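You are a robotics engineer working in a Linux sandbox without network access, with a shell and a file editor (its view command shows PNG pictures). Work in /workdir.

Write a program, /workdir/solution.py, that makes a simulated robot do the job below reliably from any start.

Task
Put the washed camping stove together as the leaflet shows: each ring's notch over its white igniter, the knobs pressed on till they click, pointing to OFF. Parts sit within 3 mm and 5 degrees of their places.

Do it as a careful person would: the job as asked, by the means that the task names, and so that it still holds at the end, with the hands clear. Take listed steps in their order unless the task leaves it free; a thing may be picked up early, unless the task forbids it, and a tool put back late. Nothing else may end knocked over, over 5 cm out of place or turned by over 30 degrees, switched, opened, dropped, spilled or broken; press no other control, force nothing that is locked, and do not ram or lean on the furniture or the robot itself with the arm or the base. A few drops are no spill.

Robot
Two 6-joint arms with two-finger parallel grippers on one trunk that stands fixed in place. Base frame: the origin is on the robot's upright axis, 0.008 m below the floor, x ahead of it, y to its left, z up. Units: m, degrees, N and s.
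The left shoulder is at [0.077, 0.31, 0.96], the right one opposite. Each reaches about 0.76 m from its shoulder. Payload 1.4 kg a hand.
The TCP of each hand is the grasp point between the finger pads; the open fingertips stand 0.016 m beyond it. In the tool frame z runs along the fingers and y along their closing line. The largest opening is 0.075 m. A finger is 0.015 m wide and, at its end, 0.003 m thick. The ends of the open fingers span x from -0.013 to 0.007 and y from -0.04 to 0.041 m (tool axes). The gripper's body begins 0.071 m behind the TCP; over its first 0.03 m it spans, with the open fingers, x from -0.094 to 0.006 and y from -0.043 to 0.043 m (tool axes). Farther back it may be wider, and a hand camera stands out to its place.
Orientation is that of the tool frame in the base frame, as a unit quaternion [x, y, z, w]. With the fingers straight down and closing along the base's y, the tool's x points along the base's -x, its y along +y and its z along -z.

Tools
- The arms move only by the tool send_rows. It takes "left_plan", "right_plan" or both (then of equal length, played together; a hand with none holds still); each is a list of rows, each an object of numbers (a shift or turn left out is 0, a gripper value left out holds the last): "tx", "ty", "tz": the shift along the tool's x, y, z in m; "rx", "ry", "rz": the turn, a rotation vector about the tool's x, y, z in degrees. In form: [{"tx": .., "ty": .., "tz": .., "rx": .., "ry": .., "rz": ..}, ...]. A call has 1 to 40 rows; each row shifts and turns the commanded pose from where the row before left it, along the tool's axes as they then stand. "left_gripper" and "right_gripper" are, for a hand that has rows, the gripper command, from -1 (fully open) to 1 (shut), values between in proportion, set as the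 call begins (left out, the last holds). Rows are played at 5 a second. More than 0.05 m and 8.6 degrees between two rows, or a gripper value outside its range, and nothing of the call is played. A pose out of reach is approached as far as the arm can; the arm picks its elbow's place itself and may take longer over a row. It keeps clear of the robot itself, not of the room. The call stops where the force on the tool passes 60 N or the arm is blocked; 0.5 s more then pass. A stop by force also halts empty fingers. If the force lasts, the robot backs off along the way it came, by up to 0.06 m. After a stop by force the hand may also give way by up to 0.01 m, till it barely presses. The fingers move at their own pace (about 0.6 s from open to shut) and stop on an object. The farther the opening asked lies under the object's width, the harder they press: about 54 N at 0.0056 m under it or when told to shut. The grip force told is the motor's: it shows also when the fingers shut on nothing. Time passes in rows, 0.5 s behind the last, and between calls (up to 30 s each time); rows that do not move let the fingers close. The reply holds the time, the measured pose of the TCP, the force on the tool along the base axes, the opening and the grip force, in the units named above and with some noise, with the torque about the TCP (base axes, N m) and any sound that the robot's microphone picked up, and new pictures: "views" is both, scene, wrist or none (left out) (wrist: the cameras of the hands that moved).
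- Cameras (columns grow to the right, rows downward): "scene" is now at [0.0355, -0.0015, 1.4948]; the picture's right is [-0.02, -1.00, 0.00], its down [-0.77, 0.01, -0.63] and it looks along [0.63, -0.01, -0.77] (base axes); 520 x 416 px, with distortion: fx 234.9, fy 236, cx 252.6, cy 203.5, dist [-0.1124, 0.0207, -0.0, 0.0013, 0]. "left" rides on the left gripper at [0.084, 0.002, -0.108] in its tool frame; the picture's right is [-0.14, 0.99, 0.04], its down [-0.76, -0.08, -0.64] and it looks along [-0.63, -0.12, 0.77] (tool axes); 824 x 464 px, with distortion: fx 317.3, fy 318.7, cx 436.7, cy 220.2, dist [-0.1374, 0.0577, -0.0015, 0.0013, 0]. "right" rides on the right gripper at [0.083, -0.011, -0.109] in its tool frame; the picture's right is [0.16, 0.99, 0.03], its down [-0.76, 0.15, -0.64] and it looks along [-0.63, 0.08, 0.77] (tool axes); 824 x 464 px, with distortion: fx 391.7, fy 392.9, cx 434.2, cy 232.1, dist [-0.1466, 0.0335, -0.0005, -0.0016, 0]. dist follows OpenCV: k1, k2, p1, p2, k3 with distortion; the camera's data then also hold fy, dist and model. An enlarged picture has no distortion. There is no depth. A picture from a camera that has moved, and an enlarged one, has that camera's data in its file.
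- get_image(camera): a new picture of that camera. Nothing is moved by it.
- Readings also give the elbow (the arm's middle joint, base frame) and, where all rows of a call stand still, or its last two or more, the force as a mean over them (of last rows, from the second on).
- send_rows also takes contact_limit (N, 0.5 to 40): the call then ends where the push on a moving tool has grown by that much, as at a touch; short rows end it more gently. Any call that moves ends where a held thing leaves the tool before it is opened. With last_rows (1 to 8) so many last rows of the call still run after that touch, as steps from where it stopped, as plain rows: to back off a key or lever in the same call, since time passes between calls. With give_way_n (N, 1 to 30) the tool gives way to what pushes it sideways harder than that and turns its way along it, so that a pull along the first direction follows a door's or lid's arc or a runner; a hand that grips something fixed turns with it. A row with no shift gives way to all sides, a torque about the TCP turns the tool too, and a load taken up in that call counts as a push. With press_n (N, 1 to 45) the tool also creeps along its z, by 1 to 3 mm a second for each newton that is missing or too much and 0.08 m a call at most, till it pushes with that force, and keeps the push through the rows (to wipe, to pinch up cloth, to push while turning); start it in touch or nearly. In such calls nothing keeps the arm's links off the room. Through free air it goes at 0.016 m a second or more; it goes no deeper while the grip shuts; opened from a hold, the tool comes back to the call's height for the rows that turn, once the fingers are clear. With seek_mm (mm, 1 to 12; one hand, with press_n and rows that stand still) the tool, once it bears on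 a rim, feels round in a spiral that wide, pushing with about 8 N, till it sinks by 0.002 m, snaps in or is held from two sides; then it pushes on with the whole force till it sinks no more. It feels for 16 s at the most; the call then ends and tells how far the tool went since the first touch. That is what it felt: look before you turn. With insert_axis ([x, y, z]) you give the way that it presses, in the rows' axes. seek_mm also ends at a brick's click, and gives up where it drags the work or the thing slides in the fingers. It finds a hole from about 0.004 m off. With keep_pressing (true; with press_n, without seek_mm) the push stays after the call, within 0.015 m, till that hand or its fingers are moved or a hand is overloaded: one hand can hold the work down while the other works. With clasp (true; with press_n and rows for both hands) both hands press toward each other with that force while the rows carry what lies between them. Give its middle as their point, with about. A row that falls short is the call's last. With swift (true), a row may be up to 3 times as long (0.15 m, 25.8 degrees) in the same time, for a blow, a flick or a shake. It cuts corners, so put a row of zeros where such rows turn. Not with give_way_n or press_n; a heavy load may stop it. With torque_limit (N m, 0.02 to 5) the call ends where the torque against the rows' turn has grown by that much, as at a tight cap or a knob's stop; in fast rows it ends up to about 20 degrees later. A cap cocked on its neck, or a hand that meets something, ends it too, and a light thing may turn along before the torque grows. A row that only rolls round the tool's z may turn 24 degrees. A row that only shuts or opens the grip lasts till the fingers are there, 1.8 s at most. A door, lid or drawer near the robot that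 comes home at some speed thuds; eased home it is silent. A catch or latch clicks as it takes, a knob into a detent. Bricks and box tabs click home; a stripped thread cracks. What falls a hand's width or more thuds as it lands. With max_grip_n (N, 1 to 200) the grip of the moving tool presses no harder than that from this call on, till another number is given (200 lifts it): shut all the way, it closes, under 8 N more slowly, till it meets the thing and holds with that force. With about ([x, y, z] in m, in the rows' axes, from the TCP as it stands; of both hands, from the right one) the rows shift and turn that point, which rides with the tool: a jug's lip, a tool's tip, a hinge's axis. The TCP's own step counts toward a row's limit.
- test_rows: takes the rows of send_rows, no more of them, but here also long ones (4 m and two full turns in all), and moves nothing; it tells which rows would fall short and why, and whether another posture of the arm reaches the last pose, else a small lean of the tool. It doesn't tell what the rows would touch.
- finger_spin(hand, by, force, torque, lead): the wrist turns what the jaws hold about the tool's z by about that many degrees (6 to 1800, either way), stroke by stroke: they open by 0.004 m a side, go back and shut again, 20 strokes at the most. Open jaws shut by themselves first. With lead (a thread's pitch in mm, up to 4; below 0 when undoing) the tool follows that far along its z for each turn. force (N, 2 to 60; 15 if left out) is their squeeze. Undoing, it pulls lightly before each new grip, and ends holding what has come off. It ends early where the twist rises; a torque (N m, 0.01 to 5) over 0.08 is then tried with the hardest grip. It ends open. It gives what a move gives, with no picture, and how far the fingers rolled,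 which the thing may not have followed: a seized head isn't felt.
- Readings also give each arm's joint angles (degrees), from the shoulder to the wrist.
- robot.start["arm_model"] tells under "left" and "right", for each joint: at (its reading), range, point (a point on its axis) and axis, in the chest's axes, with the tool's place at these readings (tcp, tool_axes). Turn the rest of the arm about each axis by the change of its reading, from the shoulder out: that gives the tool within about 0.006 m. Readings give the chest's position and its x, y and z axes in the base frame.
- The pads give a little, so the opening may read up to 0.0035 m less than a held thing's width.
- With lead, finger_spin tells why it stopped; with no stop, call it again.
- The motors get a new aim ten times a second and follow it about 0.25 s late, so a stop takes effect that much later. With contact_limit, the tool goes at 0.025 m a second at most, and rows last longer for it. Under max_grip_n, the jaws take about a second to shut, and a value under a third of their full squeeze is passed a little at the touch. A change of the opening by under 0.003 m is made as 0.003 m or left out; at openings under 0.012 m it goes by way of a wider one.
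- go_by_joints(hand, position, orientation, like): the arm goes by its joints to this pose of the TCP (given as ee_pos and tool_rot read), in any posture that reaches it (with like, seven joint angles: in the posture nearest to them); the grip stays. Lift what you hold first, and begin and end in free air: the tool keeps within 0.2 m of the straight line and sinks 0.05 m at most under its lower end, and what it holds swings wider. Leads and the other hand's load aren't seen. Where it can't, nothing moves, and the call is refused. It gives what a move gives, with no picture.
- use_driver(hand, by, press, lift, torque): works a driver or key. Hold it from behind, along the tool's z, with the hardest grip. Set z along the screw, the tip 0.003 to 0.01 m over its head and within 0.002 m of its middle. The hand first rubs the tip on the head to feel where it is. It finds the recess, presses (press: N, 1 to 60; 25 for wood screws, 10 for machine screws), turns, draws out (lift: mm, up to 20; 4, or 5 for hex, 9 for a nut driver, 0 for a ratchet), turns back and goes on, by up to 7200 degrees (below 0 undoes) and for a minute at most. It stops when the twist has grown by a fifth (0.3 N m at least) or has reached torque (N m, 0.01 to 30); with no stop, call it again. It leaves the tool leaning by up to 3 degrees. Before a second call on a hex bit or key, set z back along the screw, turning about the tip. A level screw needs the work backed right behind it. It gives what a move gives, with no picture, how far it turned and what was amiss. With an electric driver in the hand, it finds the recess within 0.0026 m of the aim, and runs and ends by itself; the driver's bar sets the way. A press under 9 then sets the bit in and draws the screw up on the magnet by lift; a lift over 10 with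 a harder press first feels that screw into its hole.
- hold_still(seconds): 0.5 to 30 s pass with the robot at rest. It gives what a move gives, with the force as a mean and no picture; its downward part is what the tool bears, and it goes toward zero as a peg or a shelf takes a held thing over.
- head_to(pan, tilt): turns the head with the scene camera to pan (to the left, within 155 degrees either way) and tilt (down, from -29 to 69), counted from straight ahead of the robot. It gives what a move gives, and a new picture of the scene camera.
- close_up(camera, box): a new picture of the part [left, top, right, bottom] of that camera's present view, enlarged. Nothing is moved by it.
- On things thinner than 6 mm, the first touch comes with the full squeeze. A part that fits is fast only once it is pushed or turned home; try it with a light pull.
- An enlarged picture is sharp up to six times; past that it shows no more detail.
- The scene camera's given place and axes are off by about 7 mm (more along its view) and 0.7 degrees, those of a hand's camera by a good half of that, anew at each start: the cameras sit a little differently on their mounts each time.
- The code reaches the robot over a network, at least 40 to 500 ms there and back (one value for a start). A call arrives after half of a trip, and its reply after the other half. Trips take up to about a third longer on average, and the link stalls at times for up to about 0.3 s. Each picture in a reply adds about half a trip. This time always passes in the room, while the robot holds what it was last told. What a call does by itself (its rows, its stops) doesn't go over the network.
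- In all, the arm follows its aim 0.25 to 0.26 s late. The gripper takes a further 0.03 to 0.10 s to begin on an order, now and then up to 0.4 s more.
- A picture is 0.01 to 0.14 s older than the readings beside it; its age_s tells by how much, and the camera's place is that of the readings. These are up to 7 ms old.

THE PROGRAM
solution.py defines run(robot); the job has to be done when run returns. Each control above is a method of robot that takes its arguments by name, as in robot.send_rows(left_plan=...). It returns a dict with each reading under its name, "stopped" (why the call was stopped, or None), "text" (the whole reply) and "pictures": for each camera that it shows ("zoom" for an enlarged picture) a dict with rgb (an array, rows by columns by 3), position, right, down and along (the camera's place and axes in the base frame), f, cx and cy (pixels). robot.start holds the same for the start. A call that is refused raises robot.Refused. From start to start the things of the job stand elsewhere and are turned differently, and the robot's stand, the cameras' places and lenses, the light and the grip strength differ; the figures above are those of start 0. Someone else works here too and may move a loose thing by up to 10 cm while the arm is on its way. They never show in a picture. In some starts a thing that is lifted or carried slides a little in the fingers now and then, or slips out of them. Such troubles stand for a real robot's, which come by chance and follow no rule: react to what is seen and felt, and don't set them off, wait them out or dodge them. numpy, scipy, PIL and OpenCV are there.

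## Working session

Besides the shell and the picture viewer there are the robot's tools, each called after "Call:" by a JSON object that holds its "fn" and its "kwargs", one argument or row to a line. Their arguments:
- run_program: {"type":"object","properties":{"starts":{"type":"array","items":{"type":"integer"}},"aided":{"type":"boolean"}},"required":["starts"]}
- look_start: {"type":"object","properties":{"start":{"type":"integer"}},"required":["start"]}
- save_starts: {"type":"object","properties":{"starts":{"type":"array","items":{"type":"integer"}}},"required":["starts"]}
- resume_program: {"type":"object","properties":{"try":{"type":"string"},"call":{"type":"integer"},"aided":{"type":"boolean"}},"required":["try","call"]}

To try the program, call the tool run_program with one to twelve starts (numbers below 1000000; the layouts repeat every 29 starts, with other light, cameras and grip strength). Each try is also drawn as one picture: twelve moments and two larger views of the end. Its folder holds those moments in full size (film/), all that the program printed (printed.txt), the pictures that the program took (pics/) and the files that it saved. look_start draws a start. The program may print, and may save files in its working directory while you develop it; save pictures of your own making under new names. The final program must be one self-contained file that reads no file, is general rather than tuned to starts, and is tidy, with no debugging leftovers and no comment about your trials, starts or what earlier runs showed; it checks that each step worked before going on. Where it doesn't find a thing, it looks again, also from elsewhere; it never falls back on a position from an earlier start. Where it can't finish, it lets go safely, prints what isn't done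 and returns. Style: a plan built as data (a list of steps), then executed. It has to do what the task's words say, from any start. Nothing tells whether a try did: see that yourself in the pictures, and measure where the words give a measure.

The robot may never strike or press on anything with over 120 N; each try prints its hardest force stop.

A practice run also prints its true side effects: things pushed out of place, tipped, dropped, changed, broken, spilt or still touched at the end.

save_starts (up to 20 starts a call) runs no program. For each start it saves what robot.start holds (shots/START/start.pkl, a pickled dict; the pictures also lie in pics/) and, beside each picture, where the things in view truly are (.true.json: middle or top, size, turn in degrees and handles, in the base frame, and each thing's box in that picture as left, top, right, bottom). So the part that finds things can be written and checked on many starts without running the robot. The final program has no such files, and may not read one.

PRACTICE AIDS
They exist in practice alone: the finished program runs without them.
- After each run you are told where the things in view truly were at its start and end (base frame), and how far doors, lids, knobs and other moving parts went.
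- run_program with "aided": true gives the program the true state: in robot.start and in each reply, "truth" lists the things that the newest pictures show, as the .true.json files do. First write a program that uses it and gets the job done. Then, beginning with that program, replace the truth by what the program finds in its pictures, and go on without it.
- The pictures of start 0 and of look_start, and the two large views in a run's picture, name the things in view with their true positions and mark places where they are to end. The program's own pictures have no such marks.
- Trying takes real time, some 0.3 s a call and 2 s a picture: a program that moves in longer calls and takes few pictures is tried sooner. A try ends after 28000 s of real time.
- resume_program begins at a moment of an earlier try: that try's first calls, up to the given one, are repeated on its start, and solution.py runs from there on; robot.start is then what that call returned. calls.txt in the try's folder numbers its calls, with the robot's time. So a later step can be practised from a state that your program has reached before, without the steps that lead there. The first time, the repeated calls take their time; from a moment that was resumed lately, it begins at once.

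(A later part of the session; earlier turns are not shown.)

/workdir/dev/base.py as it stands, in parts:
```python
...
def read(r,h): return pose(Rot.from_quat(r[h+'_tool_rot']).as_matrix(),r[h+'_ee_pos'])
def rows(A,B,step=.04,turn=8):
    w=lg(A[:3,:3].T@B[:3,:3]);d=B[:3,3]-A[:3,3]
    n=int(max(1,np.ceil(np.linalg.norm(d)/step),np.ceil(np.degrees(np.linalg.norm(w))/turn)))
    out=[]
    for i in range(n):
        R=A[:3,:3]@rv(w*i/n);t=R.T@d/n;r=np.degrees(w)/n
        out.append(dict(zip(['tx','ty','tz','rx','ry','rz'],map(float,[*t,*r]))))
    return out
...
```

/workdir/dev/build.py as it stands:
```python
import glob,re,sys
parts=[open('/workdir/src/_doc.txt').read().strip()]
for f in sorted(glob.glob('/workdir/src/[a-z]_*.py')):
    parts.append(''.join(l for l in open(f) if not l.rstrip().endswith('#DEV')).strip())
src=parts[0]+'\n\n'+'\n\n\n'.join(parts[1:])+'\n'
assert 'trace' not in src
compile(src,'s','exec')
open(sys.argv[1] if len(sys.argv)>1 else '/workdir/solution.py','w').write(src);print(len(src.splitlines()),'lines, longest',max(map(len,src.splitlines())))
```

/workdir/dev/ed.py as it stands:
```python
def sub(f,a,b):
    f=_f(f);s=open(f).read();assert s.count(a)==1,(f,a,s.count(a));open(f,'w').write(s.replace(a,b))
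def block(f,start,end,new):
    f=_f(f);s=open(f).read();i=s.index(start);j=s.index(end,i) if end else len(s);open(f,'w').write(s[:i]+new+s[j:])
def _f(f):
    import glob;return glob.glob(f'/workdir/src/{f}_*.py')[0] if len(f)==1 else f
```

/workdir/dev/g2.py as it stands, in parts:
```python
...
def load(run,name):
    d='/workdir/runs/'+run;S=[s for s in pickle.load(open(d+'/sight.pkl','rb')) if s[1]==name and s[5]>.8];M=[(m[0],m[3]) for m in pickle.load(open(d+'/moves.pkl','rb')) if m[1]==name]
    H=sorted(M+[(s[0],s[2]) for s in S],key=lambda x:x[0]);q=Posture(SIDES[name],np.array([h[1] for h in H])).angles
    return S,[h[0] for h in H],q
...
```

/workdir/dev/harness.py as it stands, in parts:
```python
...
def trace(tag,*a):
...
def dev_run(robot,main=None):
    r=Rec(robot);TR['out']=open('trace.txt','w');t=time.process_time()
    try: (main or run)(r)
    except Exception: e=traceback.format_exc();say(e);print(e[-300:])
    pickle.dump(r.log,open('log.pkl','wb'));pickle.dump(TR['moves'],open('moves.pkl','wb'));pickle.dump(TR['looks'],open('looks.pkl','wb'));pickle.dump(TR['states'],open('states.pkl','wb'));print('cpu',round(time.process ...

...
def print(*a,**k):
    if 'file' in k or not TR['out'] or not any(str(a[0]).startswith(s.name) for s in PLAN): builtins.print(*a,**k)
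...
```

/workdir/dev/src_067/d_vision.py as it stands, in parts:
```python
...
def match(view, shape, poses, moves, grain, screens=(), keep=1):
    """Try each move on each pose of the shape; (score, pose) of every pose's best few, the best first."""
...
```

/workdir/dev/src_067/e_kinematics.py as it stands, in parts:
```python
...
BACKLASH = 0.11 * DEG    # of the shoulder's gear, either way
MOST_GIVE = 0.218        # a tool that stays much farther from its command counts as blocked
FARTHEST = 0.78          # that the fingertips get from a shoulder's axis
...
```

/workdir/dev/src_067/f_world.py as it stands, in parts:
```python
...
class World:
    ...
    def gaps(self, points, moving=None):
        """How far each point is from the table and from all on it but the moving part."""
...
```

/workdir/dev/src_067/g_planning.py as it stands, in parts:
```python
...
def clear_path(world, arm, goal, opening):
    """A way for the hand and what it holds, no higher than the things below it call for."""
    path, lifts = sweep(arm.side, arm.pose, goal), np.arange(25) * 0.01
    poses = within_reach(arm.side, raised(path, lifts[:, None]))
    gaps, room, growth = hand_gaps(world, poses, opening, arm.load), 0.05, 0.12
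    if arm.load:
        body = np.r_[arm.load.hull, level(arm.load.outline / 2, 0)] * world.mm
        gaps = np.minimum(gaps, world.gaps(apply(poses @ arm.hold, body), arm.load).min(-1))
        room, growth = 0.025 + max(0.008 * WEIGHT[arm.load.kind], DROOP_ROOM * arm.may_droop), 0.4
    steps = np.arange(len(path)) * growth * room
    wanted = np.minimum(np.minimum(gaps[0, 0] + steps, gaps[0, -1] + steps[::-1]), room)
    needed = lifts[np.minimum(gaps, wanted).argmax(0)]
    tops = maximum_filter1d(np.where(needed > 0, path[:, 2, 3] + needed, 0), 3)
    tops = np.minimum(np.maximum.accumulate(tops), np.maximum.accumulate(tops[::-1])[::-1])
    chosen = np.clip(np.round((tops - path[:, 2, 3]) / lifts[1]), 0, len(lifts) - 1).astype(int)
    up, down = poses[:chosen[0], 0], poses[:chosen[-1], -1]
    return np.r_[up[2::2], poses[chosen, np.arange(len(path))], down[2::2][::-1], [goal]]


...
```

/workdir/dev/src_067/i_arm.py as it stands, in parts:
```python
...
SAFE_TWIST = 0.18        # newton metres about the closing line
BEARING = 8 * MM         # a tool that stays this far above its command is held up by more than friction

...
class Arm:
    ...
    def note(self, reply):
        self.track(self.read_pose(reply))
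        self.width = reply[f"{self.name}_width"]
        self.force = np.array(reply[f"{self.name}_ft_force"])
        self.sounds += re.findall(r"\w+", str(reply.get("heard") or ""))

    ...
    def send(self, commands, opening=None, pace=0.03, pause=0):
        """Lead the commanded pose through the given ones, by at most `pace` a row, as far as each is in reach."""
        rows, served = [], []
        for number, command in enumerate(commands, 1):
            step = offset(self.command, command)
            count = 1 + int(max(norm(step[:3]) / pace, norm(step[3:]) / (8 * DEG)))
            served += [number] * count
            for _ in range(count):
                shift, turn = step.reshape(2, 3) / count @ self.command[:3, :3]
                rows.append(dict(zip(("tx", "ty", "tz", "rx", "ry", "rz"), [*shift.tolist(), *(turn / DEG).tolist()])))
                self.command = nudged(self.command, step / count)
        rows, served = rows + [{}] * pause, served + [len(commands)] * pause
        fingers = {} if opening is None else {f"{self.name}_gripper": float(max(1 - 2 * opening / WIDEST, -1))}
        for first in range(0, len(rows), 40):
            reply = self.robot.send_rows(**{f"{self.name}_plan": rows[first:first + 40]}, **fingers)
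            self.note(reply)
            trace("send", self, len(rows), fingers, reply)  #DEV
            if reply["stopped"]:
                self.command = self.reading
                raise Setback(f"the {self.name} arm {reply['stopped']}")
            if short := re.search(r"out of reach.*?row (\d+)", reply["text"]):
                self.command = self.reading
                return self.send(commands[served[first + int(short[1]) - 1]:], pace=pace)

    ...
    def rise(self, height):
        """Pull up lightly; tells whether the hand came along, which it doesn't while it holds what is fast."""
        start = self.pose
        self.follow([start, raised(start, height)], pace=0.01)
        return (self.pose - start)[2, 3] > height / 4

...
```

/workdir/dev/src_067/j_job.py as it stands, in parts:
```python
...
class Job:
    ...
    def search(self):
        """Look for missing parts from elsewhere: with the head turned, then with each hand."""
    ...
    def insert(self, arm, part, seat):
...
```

View /workdir/v/m409.png

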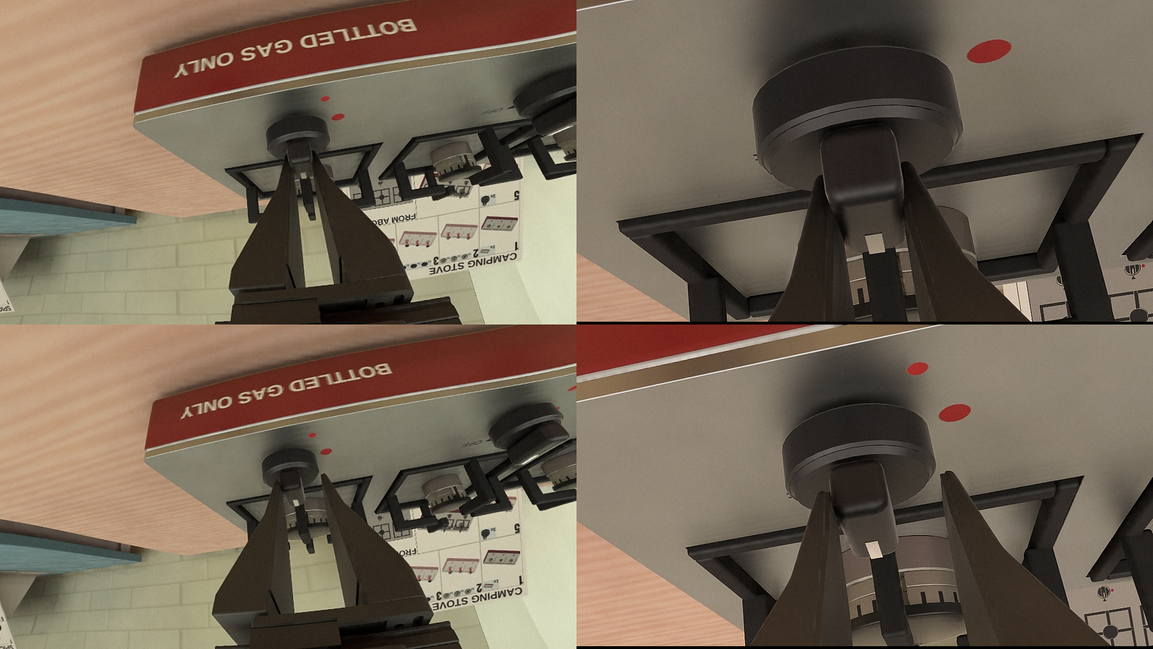

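```bash
cd /workdir && cat > solution.py <<'EOF'
def run(robot):
    print("\n".join(l for l in robot.start["text"].splitlines() if not l.startswith(("right_","chest","head"))))
    print(robot.start.get("stopped"))
EOF
```

```text
(no output)
```

Call:
{"fn": "resume_program", "kwargs": {
  "try": "068_start409",
  "call": 1035
}}

```text
start 409: the program ran to its end; ended at 1311 s after 0 calls; force stops 1, the hardest at 60 N; side effects: cs knob is still touched; picture: runs/070_start409/film.png
truly, at the start (base frame, m): medium burner ring middle [0.496, 0.154, 0.744], turned -15.0 degrees; medium burner cap middle [0.449, 0.216, 0.737], turned 50.0 degrees; pan support middle [0.459, 0.54, 0.755], turned -141.0 degrees; small burner ring middle [0.67, -0.283, 0.744], turned 129.0 degrees; small burner cap middle [0.514, 0.049, 0.737], turned -139.0 degrees; pan support middle [0.659, 0.593, 0.755], turned -80.0 degrees; large burner ring middle [0.535, -0.146, 0.744], turned -57.0 degrees; large burner cap middle [0.494, -0.033, 0.737], turned -71.0 degrees; pan support middle [0.738, -0.108, 0.755], turned 65.0 degrees; stove knob middle [0.442, 0.322, 0.744], turned -29.0 degrees; stove knob middle [0.628, -0.219, 0.744], turned 53.0 degrees; stove knob middle [0.46, 0.062, 0.744], turned 136.0 degrees; camping stove middle [0.669, 0.206, 0.771], turned -77.0 degrees
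truly, at the end (base frame, m): medium burner ring middle [0.649, 0.371, 0.801], turned -82.0 degrees; medium burner cap middle [0.65, 0.371, 0.814], turned 27.0 degrees; pan support middle [0.649, 0.372, 0.81], turned -173.0 degrees; small burner ring middle [0.67, 0.21, 0.801], turned -82.0 degrees; small burner cap middle [0.669, 0.21, 0.814], turned -97.0 degrees; pan support middle [0.671, 0.21, 0.81], turned -83.0 degrees; large burner ring middle [0.691, 0.047, 0.801], turned -82.0 degrees; large burner cap middle [0.692, 0.048, 0.814], turned -95.0 degrees; pan support middle [0.69, 0.045, 0.81], turned 7.0 degrees; stove knob middle [0.524, 0.355, 0.808], turned -84.0 degrees; stove knob middle [0.565, 0.031, 0.808], turned -83.0 degrees; stove knob middle [0.544, 0.193, 0.808], turned -83.0 degrees; camping stove middle [0.646, 0.206, 0.771], turned -83.0 degrees
time_s: 1311.3
left_ee_pos: [0.5609, 0.0263, 0.8265]
left_tool_rot: [-0.063, 0.953, 0.024, 0.294]
left_ft_force: [-3.1, 3.4, 1.8]
left_ft_torque: [-0.19, 0.05, -0.04]
left_width: 0.0116
left_grip_force: 52.2
left_joint angles: [32.5, 58.2, 0.0, 55.7, 38.8, 111.6, 34.7]
left_elbow: [0.266, 0.1692, 1.099]
left joints allow a turn about the tool's z of: [150.0, -80.0]
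heard: snap
stops so far: 2, the hardest at 60 N
stopped in row 2 (left hand): the arm was blocked; the commanded pose is now the measured one
stopped in row 2 (left hand): the arm was blocked; the commanded pose is now the measured one
```

```bash
cd /workdir && cat > solution.py <<'EOF'
def run(robot):
    r = robot.test_rows(left_plan=[{}]); print({k: v for k, v in r.items() if k not in ("text", "pictures")}); print(r["text"])
    r = robot.test_rows(left_plan=[{"tz": 0.6}]); print(r["text"])
    def show(r): print(r["left_ee_pos"], r["left_tool_rot"], r["left_ft_force"], r["stopped"])
    show(robot.send_rows(left_plan=[{}], left_gripper=0.3))
    import numpy as np
    from scipy.spatial.transform import Rotation
    up = Rotation.from_quat(robot.start["left_tool_rot"]).as_matrix()[2]
    row = lambda h: dict(zip(("tx", "ty", "tz"), (up * h).tolist()))
    for h in (0.01, 0.01, 0.01, -0.01):
        show(robot.send_rows(left_plan=[row(h)] * 3 + [{}]))
EOF
cat > dev/k20.py <<'EOF'
import glob,re,numpy as np,os
ok=[];bad=[]
for f in sorted(glob.glob('/workdir/runs/0*/trace.txt')):
    L=open(f).read().splitlines()
    prev=None
    for l in L:
        m=re.match(r'\d+   \. (\w) \d+ lag \((.*?)\)',l)
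        if not m: continue
        v=np.array(m[2].split(),float)
        if 'blocked' in l or 'force' in l: print(f.split('/')[-2],l[:6],'prev',np.linalg.norm(prev[:3]).round(),np.linalg.norm(prev[3:]).round(1),l[l.index('stopped'):][:60], 'snap' in l)
        elif np.linalg.norm(v[:3])>150: ok.append((np.linalg.norm(v[:3]),np.linalg.norm(v[3:])))
        prev=v
ok=np.array(ok);print(len(ok),np.sort(ok[:,0])[-15:].round(),np.sort(ok[:,1])[-15:].round(1))
EOF
python dev/k20.py
```

```text
014_start25 406    prev 6.0 0.4 stopped in row 1 (left hand): the force on the tool passed i False
017_start3 339    prev 153.0 25.6 stopped in row 4 (right hand): the arm was blocked; the comm False
017_start3 358    prev 223.0 32.3 stopped in row 2 (right hand): the arm was blocked (hand on  False
019_start21 86   . prev 192.0 33.0 stopped in row 2 (right hand): the arm was blocked (hand on  False
019_start21 102    prev 205.0 33.8 stopped in row 2 (left hand): the arm was blocked (hand on s False
019_start21 118    prev 179.0 31.3 stopped in row 3 (left hand): the arm was blocked (hand on s False
019_start3 92   . prev 171.0 27.5 stopped in row 5 (right hand): the arm was blocked (hand on  False
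019_start3 128    prev 202.0 37.4 stopped in row 2 (left hand): the arm was blocked (hand on s False
025_start3 418    prev 3.0 0.9 stopped in row 1 (left hand): the force on the tool passed i False
035_start3 1135   prev 210.0 35.6 stopped in row 2 (left hand): the arm was blocked; the comma True
043_start23 149    prev 2.0 0.4 stopped in row 5 (right hand): the force on the tool passed  False
043_start23 168    prev 26.0 4.1 stopped in row 2 (right hand): the force on the tool passed  False
043_start23 183    prev 6.0 1.3 stopped in row 5 (right hand): the force on the tool passed  False
043_start23 204    prev 36.0 6.1 stopped in row 2 (right hand): the force on the tool passed  False
043_start23 383    prev 19.0 2.3 stopped in row 2 (right hand): the force on the tool passed  False
307 [368. 370. 374. 394. 405. 431. 449. 456. 456. 457. 461. 469. 493. 643.
 679.] [ 60.   64.8  68.5  69.7  70.3  72.8  73.3  81.5  83.  105.  110.6 117.2
 118.3 118.3 125.1]
```

Call:
{"fn": "resume_program", "kwargs": {
  "try": "068_start409",
  "call": 1035
}}

```text
start 409: the program ran to its end; ended at 1319 s after 7 calls; force stops 0; side effects: none; picture: runs/071_start409/film.png
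truly, at the start (base frame, m): medium burner ring middle [0.496, 0.154, 0.744], turned -15.0 degrees; medium burner cap middle [0.449, 0.216, 0.737], turned 50.0 degrees; pan support middle [0.459, 0.54, 0.755], turned -141.0 degrees; small burner ring middle [0.67, -0.283, 0.744], turned 129.0 degrees; small burner cap middle [0.514, 0.049, 0.737], turned -139.0 degrees; pan support middle [0.659, 0.593, 0.755], turned -80.0 degrees; large burner ring middle [0.535, -0.146, 0.744], turned -57.0 degrees; large burner cap middle [0.494, -0.033, 0.737], turned -71.0 degrees; pan support middle [0.738, -0.108, 0.755], turned 65.0 degrees; stove knob middle [0.442, 0.322, 0.744], turned -29.0 degrees; stove knob middle [0.628, -0.219, 0.744], turned 53.0 degrees; stove knob middle [0.46, 0.062, 0.744], turned 136.0 degrees; camping stove middle [0.669, 0.206, 0.771], turned -77.0 degrees
truly, at the end (base frame, m): medium burner ring middle [0.649, 0.371, 0.801], turned -82.0 degrees; medium burner cap middle [0.65, 0.371, 0.814], turned 27.0 degrees; pan support middle [0.649, 0.372, 0.81], turned -173.0 degrees; small burner ring middle [0.67, 0.21, 0.801], turned -82.0 degrees; small burner cap middle [0.669, 0.21, 0.814], turned -97.0 degrees; pan support middle [0.671, 0.21, 0.81], turned -83.0 degrees; large burner ring middle [0.691, 0.047, 0.801], turned -82.0 degrees; large burner cap middle [0.692, 0.048, 0.814], turned -95.0 degrees; pan support middle [0.69, 0.045, 0.81], turned 7.0 degrees; stove knob middle [0.565, 0.031, 0.808], turned -83.0 degrees; stove knob middle [0.544, 0.193, 0.808], turned -83.0 degrees; camping stove middle [0.646, 0.206, 0.771], turned -83.0 degrees
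{'stopped': None, 'every row is in reach': ''}
every row is in reach
left hand would fall short: row 1 (row 1: the arm is stretched; short by 0.495 m and 0.0 degrees; no clear posture reaches the last pose from here)
[0.5579, 0.0267, 0.8256] [-0.061, 0.957, 0.024, 0.284] [-1.8, 0.9, 2.9] None
[0.5557, 0.0276, 0.8446] [-0.058, 0.96, 0.029, 0.274] [-0.9, 1.6, -0.4] None
[0.5553, 0.0289, 0.8699] [-0.058, 0.961, 0.032, 0.269] [-4.7, 3.6, -0.5] None
[0.5563, 0.0277, 0.9017] [-0.057, 0.961, 0.03, 0.27] [-2.0, 1.7, -0.8] None
[0.5546, 0.0286, 0.8656] [-0.056, 0.962, 0.035, 0.264] [2.6, -0.9, 0.0] None
```

```bash
cd /workdir && awk '$1>=919 && $1<=954' runs/069_start409/trace.txt | grep "  \. " | cut -c1-75; cat > solution.py <<'EOF'
def run(robot):
    r = robot.start
    print(r["left_ee_pos"], r["left_tool_rot"], r["left_ft_force"], r["left_width"], r["stopped"])
EOF
python - <<'EOF'
import json,numpy as np,glob,os
for d,ks in (('068_start409',('1064_left','1067_left','1070_left','1082_left','1094_left')),('069_start409',[os.path.basename(f)[:-4] for f in sorted(glob.glob('/workdir/runs/069_start409/pics/*left.png'),key=lambda f:int(os.path.basename(f).split('_')[0]))[-4:]])):
  for k in ks:
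    p=json.load(open(f'/workdir/runs/{d}/pics/{k}.json'));print(d,k,np.round(p['position'],4).tolist(),np.round(p['along'],3).tolist())
EOF
```

```text
920   . R 44 lag (-45.5 0.4 19.4 1.2 0.6 -12.5) F [ 0.  0. -1.] w 0.0246   
921   . R 44 lag (-1.8 -0.4 0.4 -0.3 -0.2 -0.5) F [ 0. -1. -0.] w 0.0246   
922   . L 39 lag (-2.0 0.0 -0.1 -0.6 0.3 -0.2) F [ 2. -0.  1.] w 0.0246 {'l
925   . L 4 lag (-0.7 -0.3 1.8 -0.5 0.2 0.2) F [-1.  0.  0.] w 0.0246   
928   . L 1 lag (-0.3 0.6 2.0 -0.7 0.1 0.5) F [-2.  1.  1.] w 0.0246   
929   . L 2 lag (-0.6 0.6 1.5 -0.7 0.2 0.3) F [ 3. -1. -1.] w 0.0246   
930   . L 2 lag (0.1 1.1 1.7 -0.6 0.1 0.3) F [-2.  0.  1.] w 0.0246   
931   . L 1 lag (-0.1 1.9 2.1 -0.6 0.3 0.4) F [-0.  0. -0.] w 0.0118 {'left
932   . L 2 lag (1.8 -0.2 5.8 -0.5 -0.2 0.2) F [ 1. -0.  1.] w 0.0118   
933   . L 4 lag (3.3 -2.0 11.3 -0.9 -1.0 0.2) F [-0.  1. -1.] w 0.0116   
934   . L 2 lag (1.9 -0.9 8.6 -0.8 -0.6 0.1) F [ 1. -1. -1.] w 0.0116   
937   . L 20 lag (0.7 -0.0 3.2 -0.3 -0.2 0.7) F [-2.  2.  0.] w 0.0116   
940   . L 2 lag (1.1 0.4 3.1 -0.4 0.1 0.7) F [-2.  1.  0.] w 0.0116   
941   . L 1 lag (1.6 0.2 1.6 -0.7 0.1 0.6) F [-0.  0. -1.] w 0.0116   
944   . L 1 lag (1.7 0.9 2.8 -0.6 -0.1 0.6) F [ 2. -2. -0.] w 0.0116   
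945   . L 1 lag (1.0 1.1 2.4 -0.6 -0.1 0.6) F [-0.  0.  0.] w 0.0116   
946   . L 1 lag (0.8 0.6 2.9 -0.8 0.1 0.6) F [ 1. -0.  1.] w 0.0116   
947   . L 1 lag (0.6 0.5 2.6 -0.7 -0.1 0.5) F [ 2. -1. -0.] w 0.0116   
948   . L 1 lag (0.2 0.9 1.8 -0.7 0.1 0.6) F [ 1. -0.  1.] w 0.0116   
949   . L 1 lag (-0.1 1.5 0.2 -0.5 0.3 0.6) F [-4.  2.  2.] w 0.0116   
950   . L 1 lag (-0.9 1.5 -2.5 -0.3 0.7 0.5) F [ 4. -2.  3.] w 0.0116   
951   . L 1 lag (-1.4 1.5 -4.1 -0.4 0.6 0.5) F [-0. -0.  2.] w 0.0116   
952   . L 1 lag (-2.1 1.5 -5.9 -0.3 0.9 0.5) F [ 1. -0.  4.] w 0.0116   
068_start409 1064_left [0.4738, 0.1328, 0.8202] [-0.109, -0.924, -0.367]
068_start409 1067_left [0.43, 0.0145, 0.8914] [0.929, 0.007, -0.371]
068_start409 1070_left [0.4315, 0.0121, 0.8846] [0.934, 0.014, -0.357]
068_start409 1082_left [0.4309, 0.01, 0.8669] [0.94, 0.017, -0.342]
068_start409 1094_left [0.4194, 0.0171, 0.8799] [0.916, 0.008, -0.402]
069_start409 989_left [0.4353, 0.0109, 0.8981] [0.935, 0.005, -0.355]
069_start409 993_left [0.4343, 0.0093, 0.8868] [0.929, 0.016, -0.37]
069_start409 1004_left [0.4357, 0.0104, 0.8689] [0.934, 0.017, -0.356]
069_start409 1018_left [0.4235, 0.014, 0.8867] [0.934, 0.015, -0.358]
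```

Call:
{"fn": "resume_program", "kwargs": {
  "try": "068_start409",
  "call": 1039
}}

```text
start 409: the program ran to its end; ended at 1317 s after 0 calls; force stops 0; side effects: cs knob is still touched; picture: runs/072_start409/film.png
truly, at the start (base frame, m): medium burner ring middle [0.496, 0.154, 0.744], turned -15.0 degrees; medium burner cap middle [0.449, 0.216, 0.737], turned 50.0 degrees; pan support middle [0.459, 0.54, 0.755], turned -141.0 degrees; small burner ring middle [0.67, -0.283, 0.744], turned 129.0 degrees; small burner cap middle [0.514, 0.049, 0.737], turned -139.0 degrees; pan support middle [0.659, 0.593, 0.755], turned -80.0 degrees; large burner ring middle [0.535, -0.146, 0.744], turned -57.0 degrees; large burner cap middle [0.494, -0.033, 0.737], turned -71.0 degrees; pan support middle [0.738, -0.108, 0.755], turned 65.0 degrees; stove knob middle [0.442, 0.322, 0.744], turned -29.0 degrees; stove knob middle [0.628, -0.219, 0.744], turned 53.0 degrees; stove knob middle [0.46, 0.062, 0.744], turned 136.0 degrees; camping stove middle [0.669, 0.206, 0.771], turned -77.0 degrees
truly, at the end (base frame, m): medium burner ring middle [0.649, 0.371, 0.801], turned -82.0 degrees; medium burner cap middle [0.65, 0.371, 0.814], turned 27.0 degrees; pan support middle [0.649, 0.372, 0.81], turned -173.0 degrees; small burner ring middle [0.67, 0.21, 0.801], turned -82.0 degrees; small burner cap middle [0.669, 0.21, 0.814], turned -97.0 degrees; pan support middle [0.671, 0.21, 0.81], turned -83.0 degrees; large burner ring middle [0.691, 0.047, 0.801], turned -82.0 degrees; large burner cap middle [0.692, 0.048, 0.814], turned -95.0 degrees; pan support middle [0.69, 0.045, 0.81], turned 7.0 degrees; stove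 knob middle [0.565, 0.031, 0.808], turned -83.0 degrees; stove knob middle [0.544, 0.193, 0.808], turned -83.0 degrees; camping stove middle [0.646, 0.206, 0.771], turned -83.0 degrees
[0.5471, 0.0313, 0.8331] [-0.054, 0.962, 0.028, 0.265] [3.0, -1.8, -0.2] 0.0246 None
```

```bash
cd /workdir && cat > dev/k20.py <<'EOF'
import glob,re,numpy as np
ok=[];rise=[]
for f in sorted(glob.glob('/workdir/runs/0[3-9]*/trace.txt')):
    L=open(f).read().splitlines()
    for a,b in zip(L,L[1:]):
        m=re.match(r'\d+   \. (\w) \d+ lag \((.*?)\)',a)
        if m and ' press ' in b: ok.append(np.linalg.norm(np.array(m[2].split(),float)[:3]))
    for i,l in enumerate(L):
        if ' seated ' in l:
            a=next(x for x in L[i::-1] if '   . ' in x);rise.append(float(re.search(r'lag \((.*?)\)',a)[1].split()[2]))
print(len(ok),np.sort(ok)[-25:].round());print(len(rise),np.percentile(rise,[0,10,50,90,99,100]))
EOF
python dev/k20.py; cd dev; python - <<'EOF'
from ed import *
sub('i','''            reply = self.robot.send_rows(**{f"{self.name}_plan": rows[first:first + 40]}, **fingers)
            self.note(reply)
''','''            before, was_pressing = self.reading, self.force[2] > HARD_PRESS
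            reply = self.robot.send_rows(**{f"{self.name}_plan": rows[first:first + 40]}, **fingers)
            self.note(reply)
''')
sub('i','''            if reply["stopped"]:
                self.command = self.reading
''','''            if reply["stopped"]:    # the command is now the pose at the stop, from which a pressing arm springs back
                self.command = before if was_pressing else self.reading
''')
sub('i','''BEARING = 8 * MM ''','''HARD_PRESS = 18          # newtons that the joints' friction does not explain
BEARING = 8 * MM ''')
sub('g','''    """A way for the hand and what it holds, no higher than the things below it call for."""
''','''    """A way for the hand and what it holds: up till it is clear, then no higher than the things below call for."""
''')
sub('g','''    wanted = np.minimum(np.minimum(gaps[0, 0] + steps, gaps[0, -1] + steps[::-1]), room)
''','''    at_first = max(gaps[0, 0], HOVER / 3) + max(arm.lag * -1, 0)
    wanted = np.minimum(np.minimum(at_first + steps, gaps[0, -1] + steps[::-1]), room)
''')
sub('g','max(arm.lag * -1, 0)','max(-arm.lag, 0)')
EOF
cd /workdir; cat > solution.py <<'EOF'
def run(robot):
    r = robot.start
    print(r["left_ee_pos"], r["left_tool_rot"], r["left_ft_force"], r["left_width"], r["stopped"])
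EOF
grep -n "clear_path" dev/*.py | grep -v "fallback\|final_" | head
```

```text
980 [169. 171. 172. 174. 175. 175. 176. 179. 180. 181. 184. 187. 187. 190.
 192. 194. 198. 206. 207. 209. 210. 213. 213. 216. 216.]
961 [-6.7 -1.8  2.8  5.7  8.8 11.2]
dev/x2.py:11:                path=clear_path(s.world,arm,goal,arm.width);k=rng.integers(len(path)//5,3*len(path)//4+1);end=path[k]
dev/x3.py:12:            path=clear_path(w,arm,raised(leg.goal@leg.grip.pose,HOVER),arm.width);k=rng.integers(len(path)//4,4*len(path)//5+1)
```

Call:
{"fn": "resume_program", "kwargs": {
  "try": "068_start409",
  "call": 1034
}}

```text
start 409: the program ran to its end; ended at 1310 s after 0 calls; force stops 1, the hardest at 60 N; side effects: cs knob is still touched; picture: runs/073_start409/film.png
truly, at the start (base frame, m): medium burner ring middle [0.496, 0.154, 0.744], turned -15.0 degrees; medium burner cap middle [0.449, 0.216, 0.737], turned 50.0 degrees; pan support middle [0.459, 0.54, 0.755], turned -141.0 degrees; small burner ring middle [0.67, -0.283, 0.744], turned 129.0 degrees; small burner cap middle [0.514, 0.049, 0.737], turned -139.0 degrees; pan support middle [0.659, 0.593, 0.755], turned -80.0 degrees; large burner ring middle [0.535, -0.146, 0.744], turned -57.0 degrees; large burner cap middle [0.494, -0.033, 0.737], turned -71.0 degrees; pan support middle [0.738, -0.108, 0.755], turned 65.0 degrees; stove knob middle [0.442, 0.322, 0.744], turned -29.0 degrees; stove knob middle [0.628, -0.219, 0.744], turned 53.0 degrees; stove knob middle [0.46, 0.062, 0.744], turned 136.0 degrees; camping stove middle [0.669, 0.206, 0.771], turned -77.0 degrees
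truly, at the end (base frame, m): medium burner ring middle [0.649, 0.371, 0.801], turned -82.0 degrees; medium burner cap middle [0.65, 0.371, 0.814], turned 27.0 degrees; pan support middle [0.649, 0.372, 0.81], turned -173.0 degrees; small burner ring middle [0.67, 0.21, 0.801], turned -82.0 degrees; small burner cap middle [0.669, 0.21, 0.814], turned -97.0 degrees; pan support middle [0.671, 0.21, 0.81], turned -83.0 degrees; large burner ring middle [0.691, 0.047, 0.801], turned -82.0 degrees; large burner cap middle [0.692, 0.048, 0.814], turned -95.0 degrees; pan support middle [0.69, 0.045, 0.81], turned 7.0 degrees; stove knob middle [0.524, 0.355, 0.808], turned -84.0 degrees; stove knob middle [0.565, 0.03, 0.809], turned -83.0 degrees; stove knob middle [0.544, 0.193, 0.808], turned -83.0 degrees; camping stove middle [0.646, 0.206, 0.771], turned -83.0 degrees
[0.5529, 0.0273, 0.8123] [-0.056, 0.96, 0.03, 0.272] [0.7, 0.1, 32.9] 0.0116 None
```

```bash
cd /workdir && awk '$1>=850 && $1<=965 {d=$2-p; p=$2; printf "%s:%s%.1f ", $1, substr($4,1,1), d}' runs/068_start409/calls.txt; cat > solution.py <<'EOF'
def run(robot):
    import numpy as np
    from scipy.spatial.transform import Rotation
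    def show(r): print(r["left_ee_pos"], r["left_tool_rot"], r["left_ft_force"], r["stopped"], r.get("heard"), r.get("stops so far"))
    show(robot.start)
    if robot.start["stopped"]:
        show(robot.send_rows(left_plan=[{}], left_gripper=0.3))
        up = Rotation.from_quat(robot.start["left_tool_rot"]).as_matrix()[2]
        row = lambda h: dict(zip(("tx", "ty", "tz"), (up * h).tolist()))
        for h in (0.01, 0.01, 0.01, -0.01):
            show(robot.send_rows(left_plan=[row(h)] * 3 + [{}]))
EOF
```

```text
850:c1086.8 851:s1.7 852:g0.2 853:c0.4 854:s1.3 855:s1.1 856:s1.2 857:s0.9 858:s1.1 859:s1.3 860:s1.5 861:s1.2 862:g0.2 863:c0.3 864:s3.5 865:g0.2 866:c0.4 867:s1.2 868:s1.3 869:s0.9 870:s1.0 871:s0.9 872:s0.9 873:s0.9 874:g0.2 875:c0.4 876:s1.0 877:s1.0 878:s0.9 879:s0.9 880:s0.9 881:s0.9 882:s0.9 883:s0.9 884:s0.9 885:s0.9 886:s1.0 887:g0.2 888:c0.3 889:s1.3 890:s1.1 891:s1.1 892:s1.1 893:s1.2 894:s1.0 895:s1.7 896:s1.3 897:s1.1 898:s1.9 899:s1.5 900:g0.2 901:c0.4 902:s6.0 903:g0.2 904:c0.3 905:c0.3 906:c0.3 907:c0.6 908:s8.5 909:g0.2 910:c0.4 911:s1.7 912:g0.2 913:c0.4 914:s1.3 915:s1.0 916:s0.9 917:s0.9 918:s1.1 919:s1.1 920:s1.1 921:s1.4 922:s1.6 923:s1.1 924:g0.2 925:c0.4 926:s5.9 927:g0.2 928:c0.4 929:s1.3 930:s1.1 931:s0.9 932:s0.9 933:s0.9 934:s0.9 935:g0.3 936:c0.3 937:s1.1 938:s0.9 939:s1.0 940:s1.0 941:s0.9 942:s0.9 943:s0.9 944:s1.0 945:g0.2 946:c0.4 947:s1.2 948:s1.3 949:s1.1 950:s1.2 951:s1.1 952:s1.4 953:s0.9 954:s1.1 955:s1.9 956:s1.5 957:g0.2 958:c0.4 959:s7.1 960:g0.3 961:c0.3 962:c0.3 963:c0.4 964:c0.5 965:s10.2 
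```

Call:
{"fn": "resume_program", "kwargs": {
  "try": "068_start409",
  "call": 952
}}

```text
start 409: the program ran to its end; ended at 1204 s after 5 calls; force stops 1, the hardest at 60 N; side effects: none; picture: runs/074_start409/film.png
truly, at the start (base frame, m): medium burner ring middle [0.496, 0.154, 0.744], turned -15.0 degrees; medium burner cap middle [0.449, 0.216, 0.737], turned 50.0 degrees; pan support middle [0.459, 0.54, 0.755], turned -141.0 degrees; small burner ring middle [0.67, -0.283, 0.744], turned 129.0 degrees; small burner cap middle [0.514, 0.049, 0.737], turned -139.0 degrees; pan support middle [0.659, 0.593, 0.755], turned -80.0 degrees; large burner ring middle [0.535, -0.146, 0.744], turned -57.0 degrees; large burner cap middle [0.494, -0.033, 0.737], turned -71.0 degrees; pan support middle [0.738, -0.108, 0.755], turned 65.0 degrees; stove knob middle [0.442, 0.322, 0.744], turned -29.0 degrees; stove knob middle [0.628, -0.219, 0.744], turned 53.0 degrees; stove knob middle [0.46, 0.062, 0.744], turned 136.0 degrees; camping stove middle [0.669, 0.206, 0.771], turned -77.0 degrees
truly, at the end (base frame, m): medium burner ring middle [0.649, 0.371, 0.801], turned -82.0 degrees; medium burner cap middle [0.65, 0.371, 0.814], turned 27.0 degrees; pan support middle [0.649, 0.372, 0.81], turned -173.0 degrees; small burner ring middle [0.67, 0.21, 0.801], turned -82.0 degrees; small burner cap middle [0.669, 0.21, 0.814], turned -97.0 degrees; pan support middle [0.671, 0.21, 0.81], turned -83.0 degrees; large burner ring middle [0.691, 0.047, 0.801], turned -82.0 degrees; large burner cap middle [0.692, 0.048, 0.814], turned -95.0 degrees; pan support middle [0.69, 0.045, 0.81], turned 7.0 degrees; stove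 knob middle [0.524, 0.355, 0.808], turned -84.0 degrees; stove knob middle [0.628, -0.219, 0.744], turned 53.0 degrees; stove knob middle [0.544, 0.193, 0.808], turned -83.0 degrees; camping stove middle [0.646, 0.206, 0.771], turned -83.0 degrees; stove leaflet middle [0.953, 0.343, 0.854], turned -82.0 degrees
[0.5422, 0.1926, 0.8231] [-0.063, 0.994, -0.005, 0.089] [1.4, -0.6, 2.7] stopped in row 1 (left hand): the force on the tool passed its limit at 60 N (the readings are from after the stop); the commanded pose is now the measured one snap 1, the hardest at 60 N
[0.5428, 0.1897, 0.8239] [-0.062, 0.994, -0.012, 0.091] [-0.3, -1.0, 2.9] None None 1, the hardest at 60 N
[0.5382, 0.192, 0.8414] [-0.063, 0.995, -0.005, 0.076] [-1.9, -0.2, -1.0] None None 1, the hardest at 60 N
[0.5402, 0.1912, 0.874] [-0.062, 0.995, -0.006, 0.079] [0.7, 0.0, 0.4] None None 1, the hardest at 60 N
[0.5386, 0.1918, 0.9041] [-0.062, 0.995, -0.005, 0.078] [-1.0, 0.1, -0.4] None None 1, the hardest at 60 N
[0.5379, 0.1928, 0.8691] [-0.062, 0.995, -0.003, 0.073] [2.7, -0.1, 0.2] None None 1, the hardest at 60 N
```

```bash
cd /workdir && sed -i 's/^MOST_GIVE = 0.218 /MOST_GIVE = 0.215 /' src/e_kinematics.py && echo "069_start409 919" > dev/resume.txt && cat > solution.py <<'EOF'
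import sys; sys.path.insert(0,'/workdir/dev')
import lib
_click=lib.Job.click
def click(s,a):
    lib.MOST_GIVE=0.26;lib.Job.click=_click
    try: _click(s,a)
    finally: lib.MOST_GIVE=0.215
lib.Job.click=click
def run(robot): lib.dev_run(robot)
EOF
```

```text
(no output)
```

Call:
{"fn": "resume_program", "kwargs": {
  "try": "069_start409",
  "call": 919,
  "aided": true
}}

```text
start 409: the program ran to its end; ended at 1303 s after 78 calls; force stops 0; side effects: none; picture: runs/075_start409/film.png
truly, at the start (base frame, m): medium burner ring middle [0.496, 0.154, 0.744], turned -15.0 degrees; medium burner cap middle [0.449, 0.216, 0.737], turned 50.0 degrees; pan support middle [0.459, 0.54, 0.755], turned -141.0 degrees; small burner ring middle [0.67, -0.283, 0.744], turned 129.0 degrees; small burner cap middle [0.514, 0.049, 0.737], turned -139.0 degrees; pan support middle [0.659, 0.593, 0.755], turned -80.0 degrees; large burner ring middle [0.535, -0.146, 0.744], turned -57.0 degrees; large burner cap middle [0.494, -0.033, 0.737], turned -71.0 degrees; pan support middle [0.738, -0.108, 0.755], turned 65.0 degrees; stove knob middle [0.442, 0.322, 0.744], turned -29.0 degrees; stove knob middle [0.628, -0.219, 0.744], turned 53.0 degrees; stove knob middle [0.46, 0.062, 0.744], turned 136.0 degrees; camping stove middle [0.669, 0.206, 0.771], turned -77.0 degrees
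truly, at the end (base frame, m): medium burner ring middle [0.651, 0.37, 0.801], turned -83.0 degrees; medium burner cap middle [0.652, 0.369, 0.814], turned 13.0 degrees; pan support middle [0.671, 0.208, 0.81], turned -173.0 degrees; small burner ring middle [0.672, 0.208, 0.801], turned -82.0 degrees; small burner cap middle [0.673, 0.208, 0.814], turned -127.0 degrees; pan support middle [0.651, 0.37, 0.81], turned -83.0 degrees; large burner ring middle [0.693, 0.046, 0.801], turned -80.0 degrees; large burner cap middle [0.694, 0.047, 0.814], turned -94.0 degrees; pan support middle [0.693, 0.045, 0.81], turned 8.0 degrees; stove knob middle [0.525, 0.353, 0.808], turned -84.0 degrees; stove knob middle [0.568, 0.029, 0.808], turned -84.0 degrees; stove knob middle [0.546, 0.191, 0.808], turned -84.0 degrees
The stove is put together.
cpu 4
```

```bash
cd /workdir && awk '/press 30/{f=1} f' runs/075_start409/trace.txt | grep -vE "still|  : |down|stove" | sed 's/truth-est.*//;s/; the commanded.*one//' | cut -c1-150 | head -50
```

```text
63 press 30 [ 1.1  0.1 29.1] []
64   . L 2 lag (-144.6 69.0 -140.4 13.4 33.9 -0.6) F [ 1.  1. 35.] w 0.0116   ['heard: snap']
64 press 34 [ 0.8  0.7 34.6] ['snap']
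65   . L 7 lag (-50.8 22.5 -71.6 5.5 13.3 -1.0) F [-2.  1. 17.] w 0.0116   
66   . L 5 lag (-2.0 0.0 -4.2 0.1 0.6 -0.3) F [0. 1. 2.] w 0.0116   
67   . L 1 lag (-2.0 -0.1 -4.0 0.0 0.7 -0.2) F [ 2. -0.  1.] w 0.0246 {'left_gripper': 0.34274771069294885}  
68   . L 6 lag (1.7 -1.6 12.6 -0.5 -0.6 0.2) F [ 1.  0. -2.] w 0.0246   
69   . L 4 lag (3.0 -1.6 8.4 -0.6 -0.5 0.7) F [ 1. -1.  0.] w 0.0246   
71 spot knob [sh 0.97 q 0.84 n 88] moved (0.2 0.1 0.5 -0.1 0.1 -2.1) 
71 seated knob (0.2 0.1 0.5 -0.1 0.1 -2.1) True
72   . L 42 lag (-5.6 -3.1 1.5 -0.4 -0.3 0.4) F [1. 2. 1.] w 0.0246   
73   . L 42 lag (-5.5 -3.3 1.5 -0.4 -0.3 0.4) F [-1.  0.  1.] w 0.0246   
77 follow [sh 0.84 q 0.70 n 57] (-0.4 -0.2 -0.0 -0.0 0.0 0.0)
78 missing []
```

```bash
cd /workdir && sed -i 's/lib.MOST_GIVE=0.26;/lib.MOST_GIVE=0.3;lib.KNOB_FORCES=(8,14,20,25,30,44);/' solution.py
```

```text
(no output)
```

Call:
{"fn": "resume_program", "kwargs": {
  "try": "069_start409",
  "call": 919,
  "aided": true
}}

```text
start 409: the program ran to its end; ended at 1287 s after 60 calls; force stops 0; side effects: none; picture: runs/076_start409/film.png
truly, at the start (base frame, m): medium burner ring middle [0.496, 0.154, 0.744], turned -15.0 degrees; medium burner cap middle [0.449, 0.216, 0.737], turned 50.0 degrees; pan support middle [0.459, 0.54, 0.755], turned -141.0 degrees; small burner ring middle [0.67, -0.283, 0.744], turned 129.0 degrees; small burner cap middle [0.514, 0.049, 0.737], turned -139.0 degrees; pan support middle [0.659, 0.593, 0.755], turned -80.0 degrees; large burner ring middle [0.535, -0.146, 0.744], turned -57.0 degrees; large burner cap middle [0.494, -0.033, 0.737], turned -71.0 degrees; pan support middle [0.738, -0.108, 0.755], turned 65.0 degrees; stove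 knob middle [0.442, 0.322, 0.744], turned -29.0 degrees; stove knob middle [0.628, -0.219, 0.744], turned 53.0 degrees; stove knob middle [0.46, 0.062, 0.744], turned 136.0 degrees; camping stove middle [0.669, 0.206, 0.771], turned -77.0 degrees
truly, at the end (base frame, m): medium burner ring middle [0.651, 0.37, 0.801], turned -83.0 degrees; medium burner cap middle [0.652, 0.369, 0.814], turned 13.0 degrees; pan support middle [0.671, 0.208, 0.81], turned -173.0 degrees; small burner ring middle [0.672, 0.208, 0.801], turned -82.0 degrees; small burner cap middle [0.673, 0.208, 0.814], turned -127.0 degrees; pan support middle [0.651, 0.37, 0.81], turned -83.0 degrees; large burner ring middle [0.693, 0.046, 0.801], turned -80.0 degrees; large burner cap middle [0.694, 0.047, 0.814], turned -94.0 degrees; pan support middle [0.693, 0.045, 0.81], turned 8.0 degrees; stove knob middle [0.525, 0.353, 0.808], turned -84.0 degrees; stove knob middle [0.568, 0.029, 0.808], turned -83.0 degrees; stove knob middle [0.546, 0.191, 0.808], turned -84.0 degrees
The stove is put together.
cpu 4
```

```bash
cd /workdir && awk '/press 30/{f=1} f' runs/076_start409/trace.txt | grep -vE "still|  : |down|stove" | sed 's/truth-est.*//;s/; the commanded.*one//' | cut -c1-170 | head -30
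```

```text
46 press 30 [ 1.7  1.5 32.2] []
47   . L 5 lag (-199.3 90.5 -178.0 17.5 46.6 -0.7) F [-6.  4.  3.] w 0.0118  stopped in row 5 (left hand): the arm was blocked ['heard: snap']
48   . L 1 lag (-1.0 -0.5 -2.2 0.2 0.3 0.1) F [ 4. -4.  4.] w 0.0116   
49   . L 1 lag (-1.1 -0.9 -2.1 0.2 0.1 -0.2) F [-0. -1.  0.] w 0.0246 {'left_gripper': 0.34274771069294885}  
50   . L 6 lag (3.5 -1.6 10.2 -0.7 -1.1 0.3) F [ 0.  0. -0.] w 0.0246   
51   . L 4 lag (2.8 -1.8 9.8 -0.5 -1.4 0.4) F [ 0. -1.  0.] w 0.0246   
53 spot knob [sh 0.98 q 0.85 n 89] moved (0.1 0.1 0.4 -0.1 0.1 -1.4) 
53 seated knob (0.1 0.1 0.4 -0.1 0.1 -1.4) True
54   . L 44 lag (-44.3 -10.4 14.1 -1.6 -0.4 4.7) F [ 0.  0. -1.] w 0.0246   
55   . L 44 lag (-4.3 -2.2 0.2 -0.1 -1.0 0.3) F [ 1.  2. -0.] w 0.0246   
59 follow [sh 0.84 q 0.70 n 57] (-0.4 -0.2 -0.0 -0.0 0.0 0.0)
60 missing []
```

```bash
cd /workdir && cp -r src dev/src_076 && python dev/build.py && cp solution.py dev/final_077.py && grep -nE "truth|open\(|pickle|trace|DEV" solution.py; grep -n "HARD_PRESS\|at_first" solution.py
```

```text
2213 lines, longest 126
1168:    at_first = max(gaps[0, 0], HOVER / 3) + max(-arm.lag, 0)
1169:    wanted = np.minimum(np.minimum(at_first + steps, gaps[0, -1] + steps[::-1]), room)
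1511:HARD_PRESS = 18          # newtons that the joints' friction does not explain
1575:            before, was_pressing = self.reading, self.force[2] > HARD_PRESS
```

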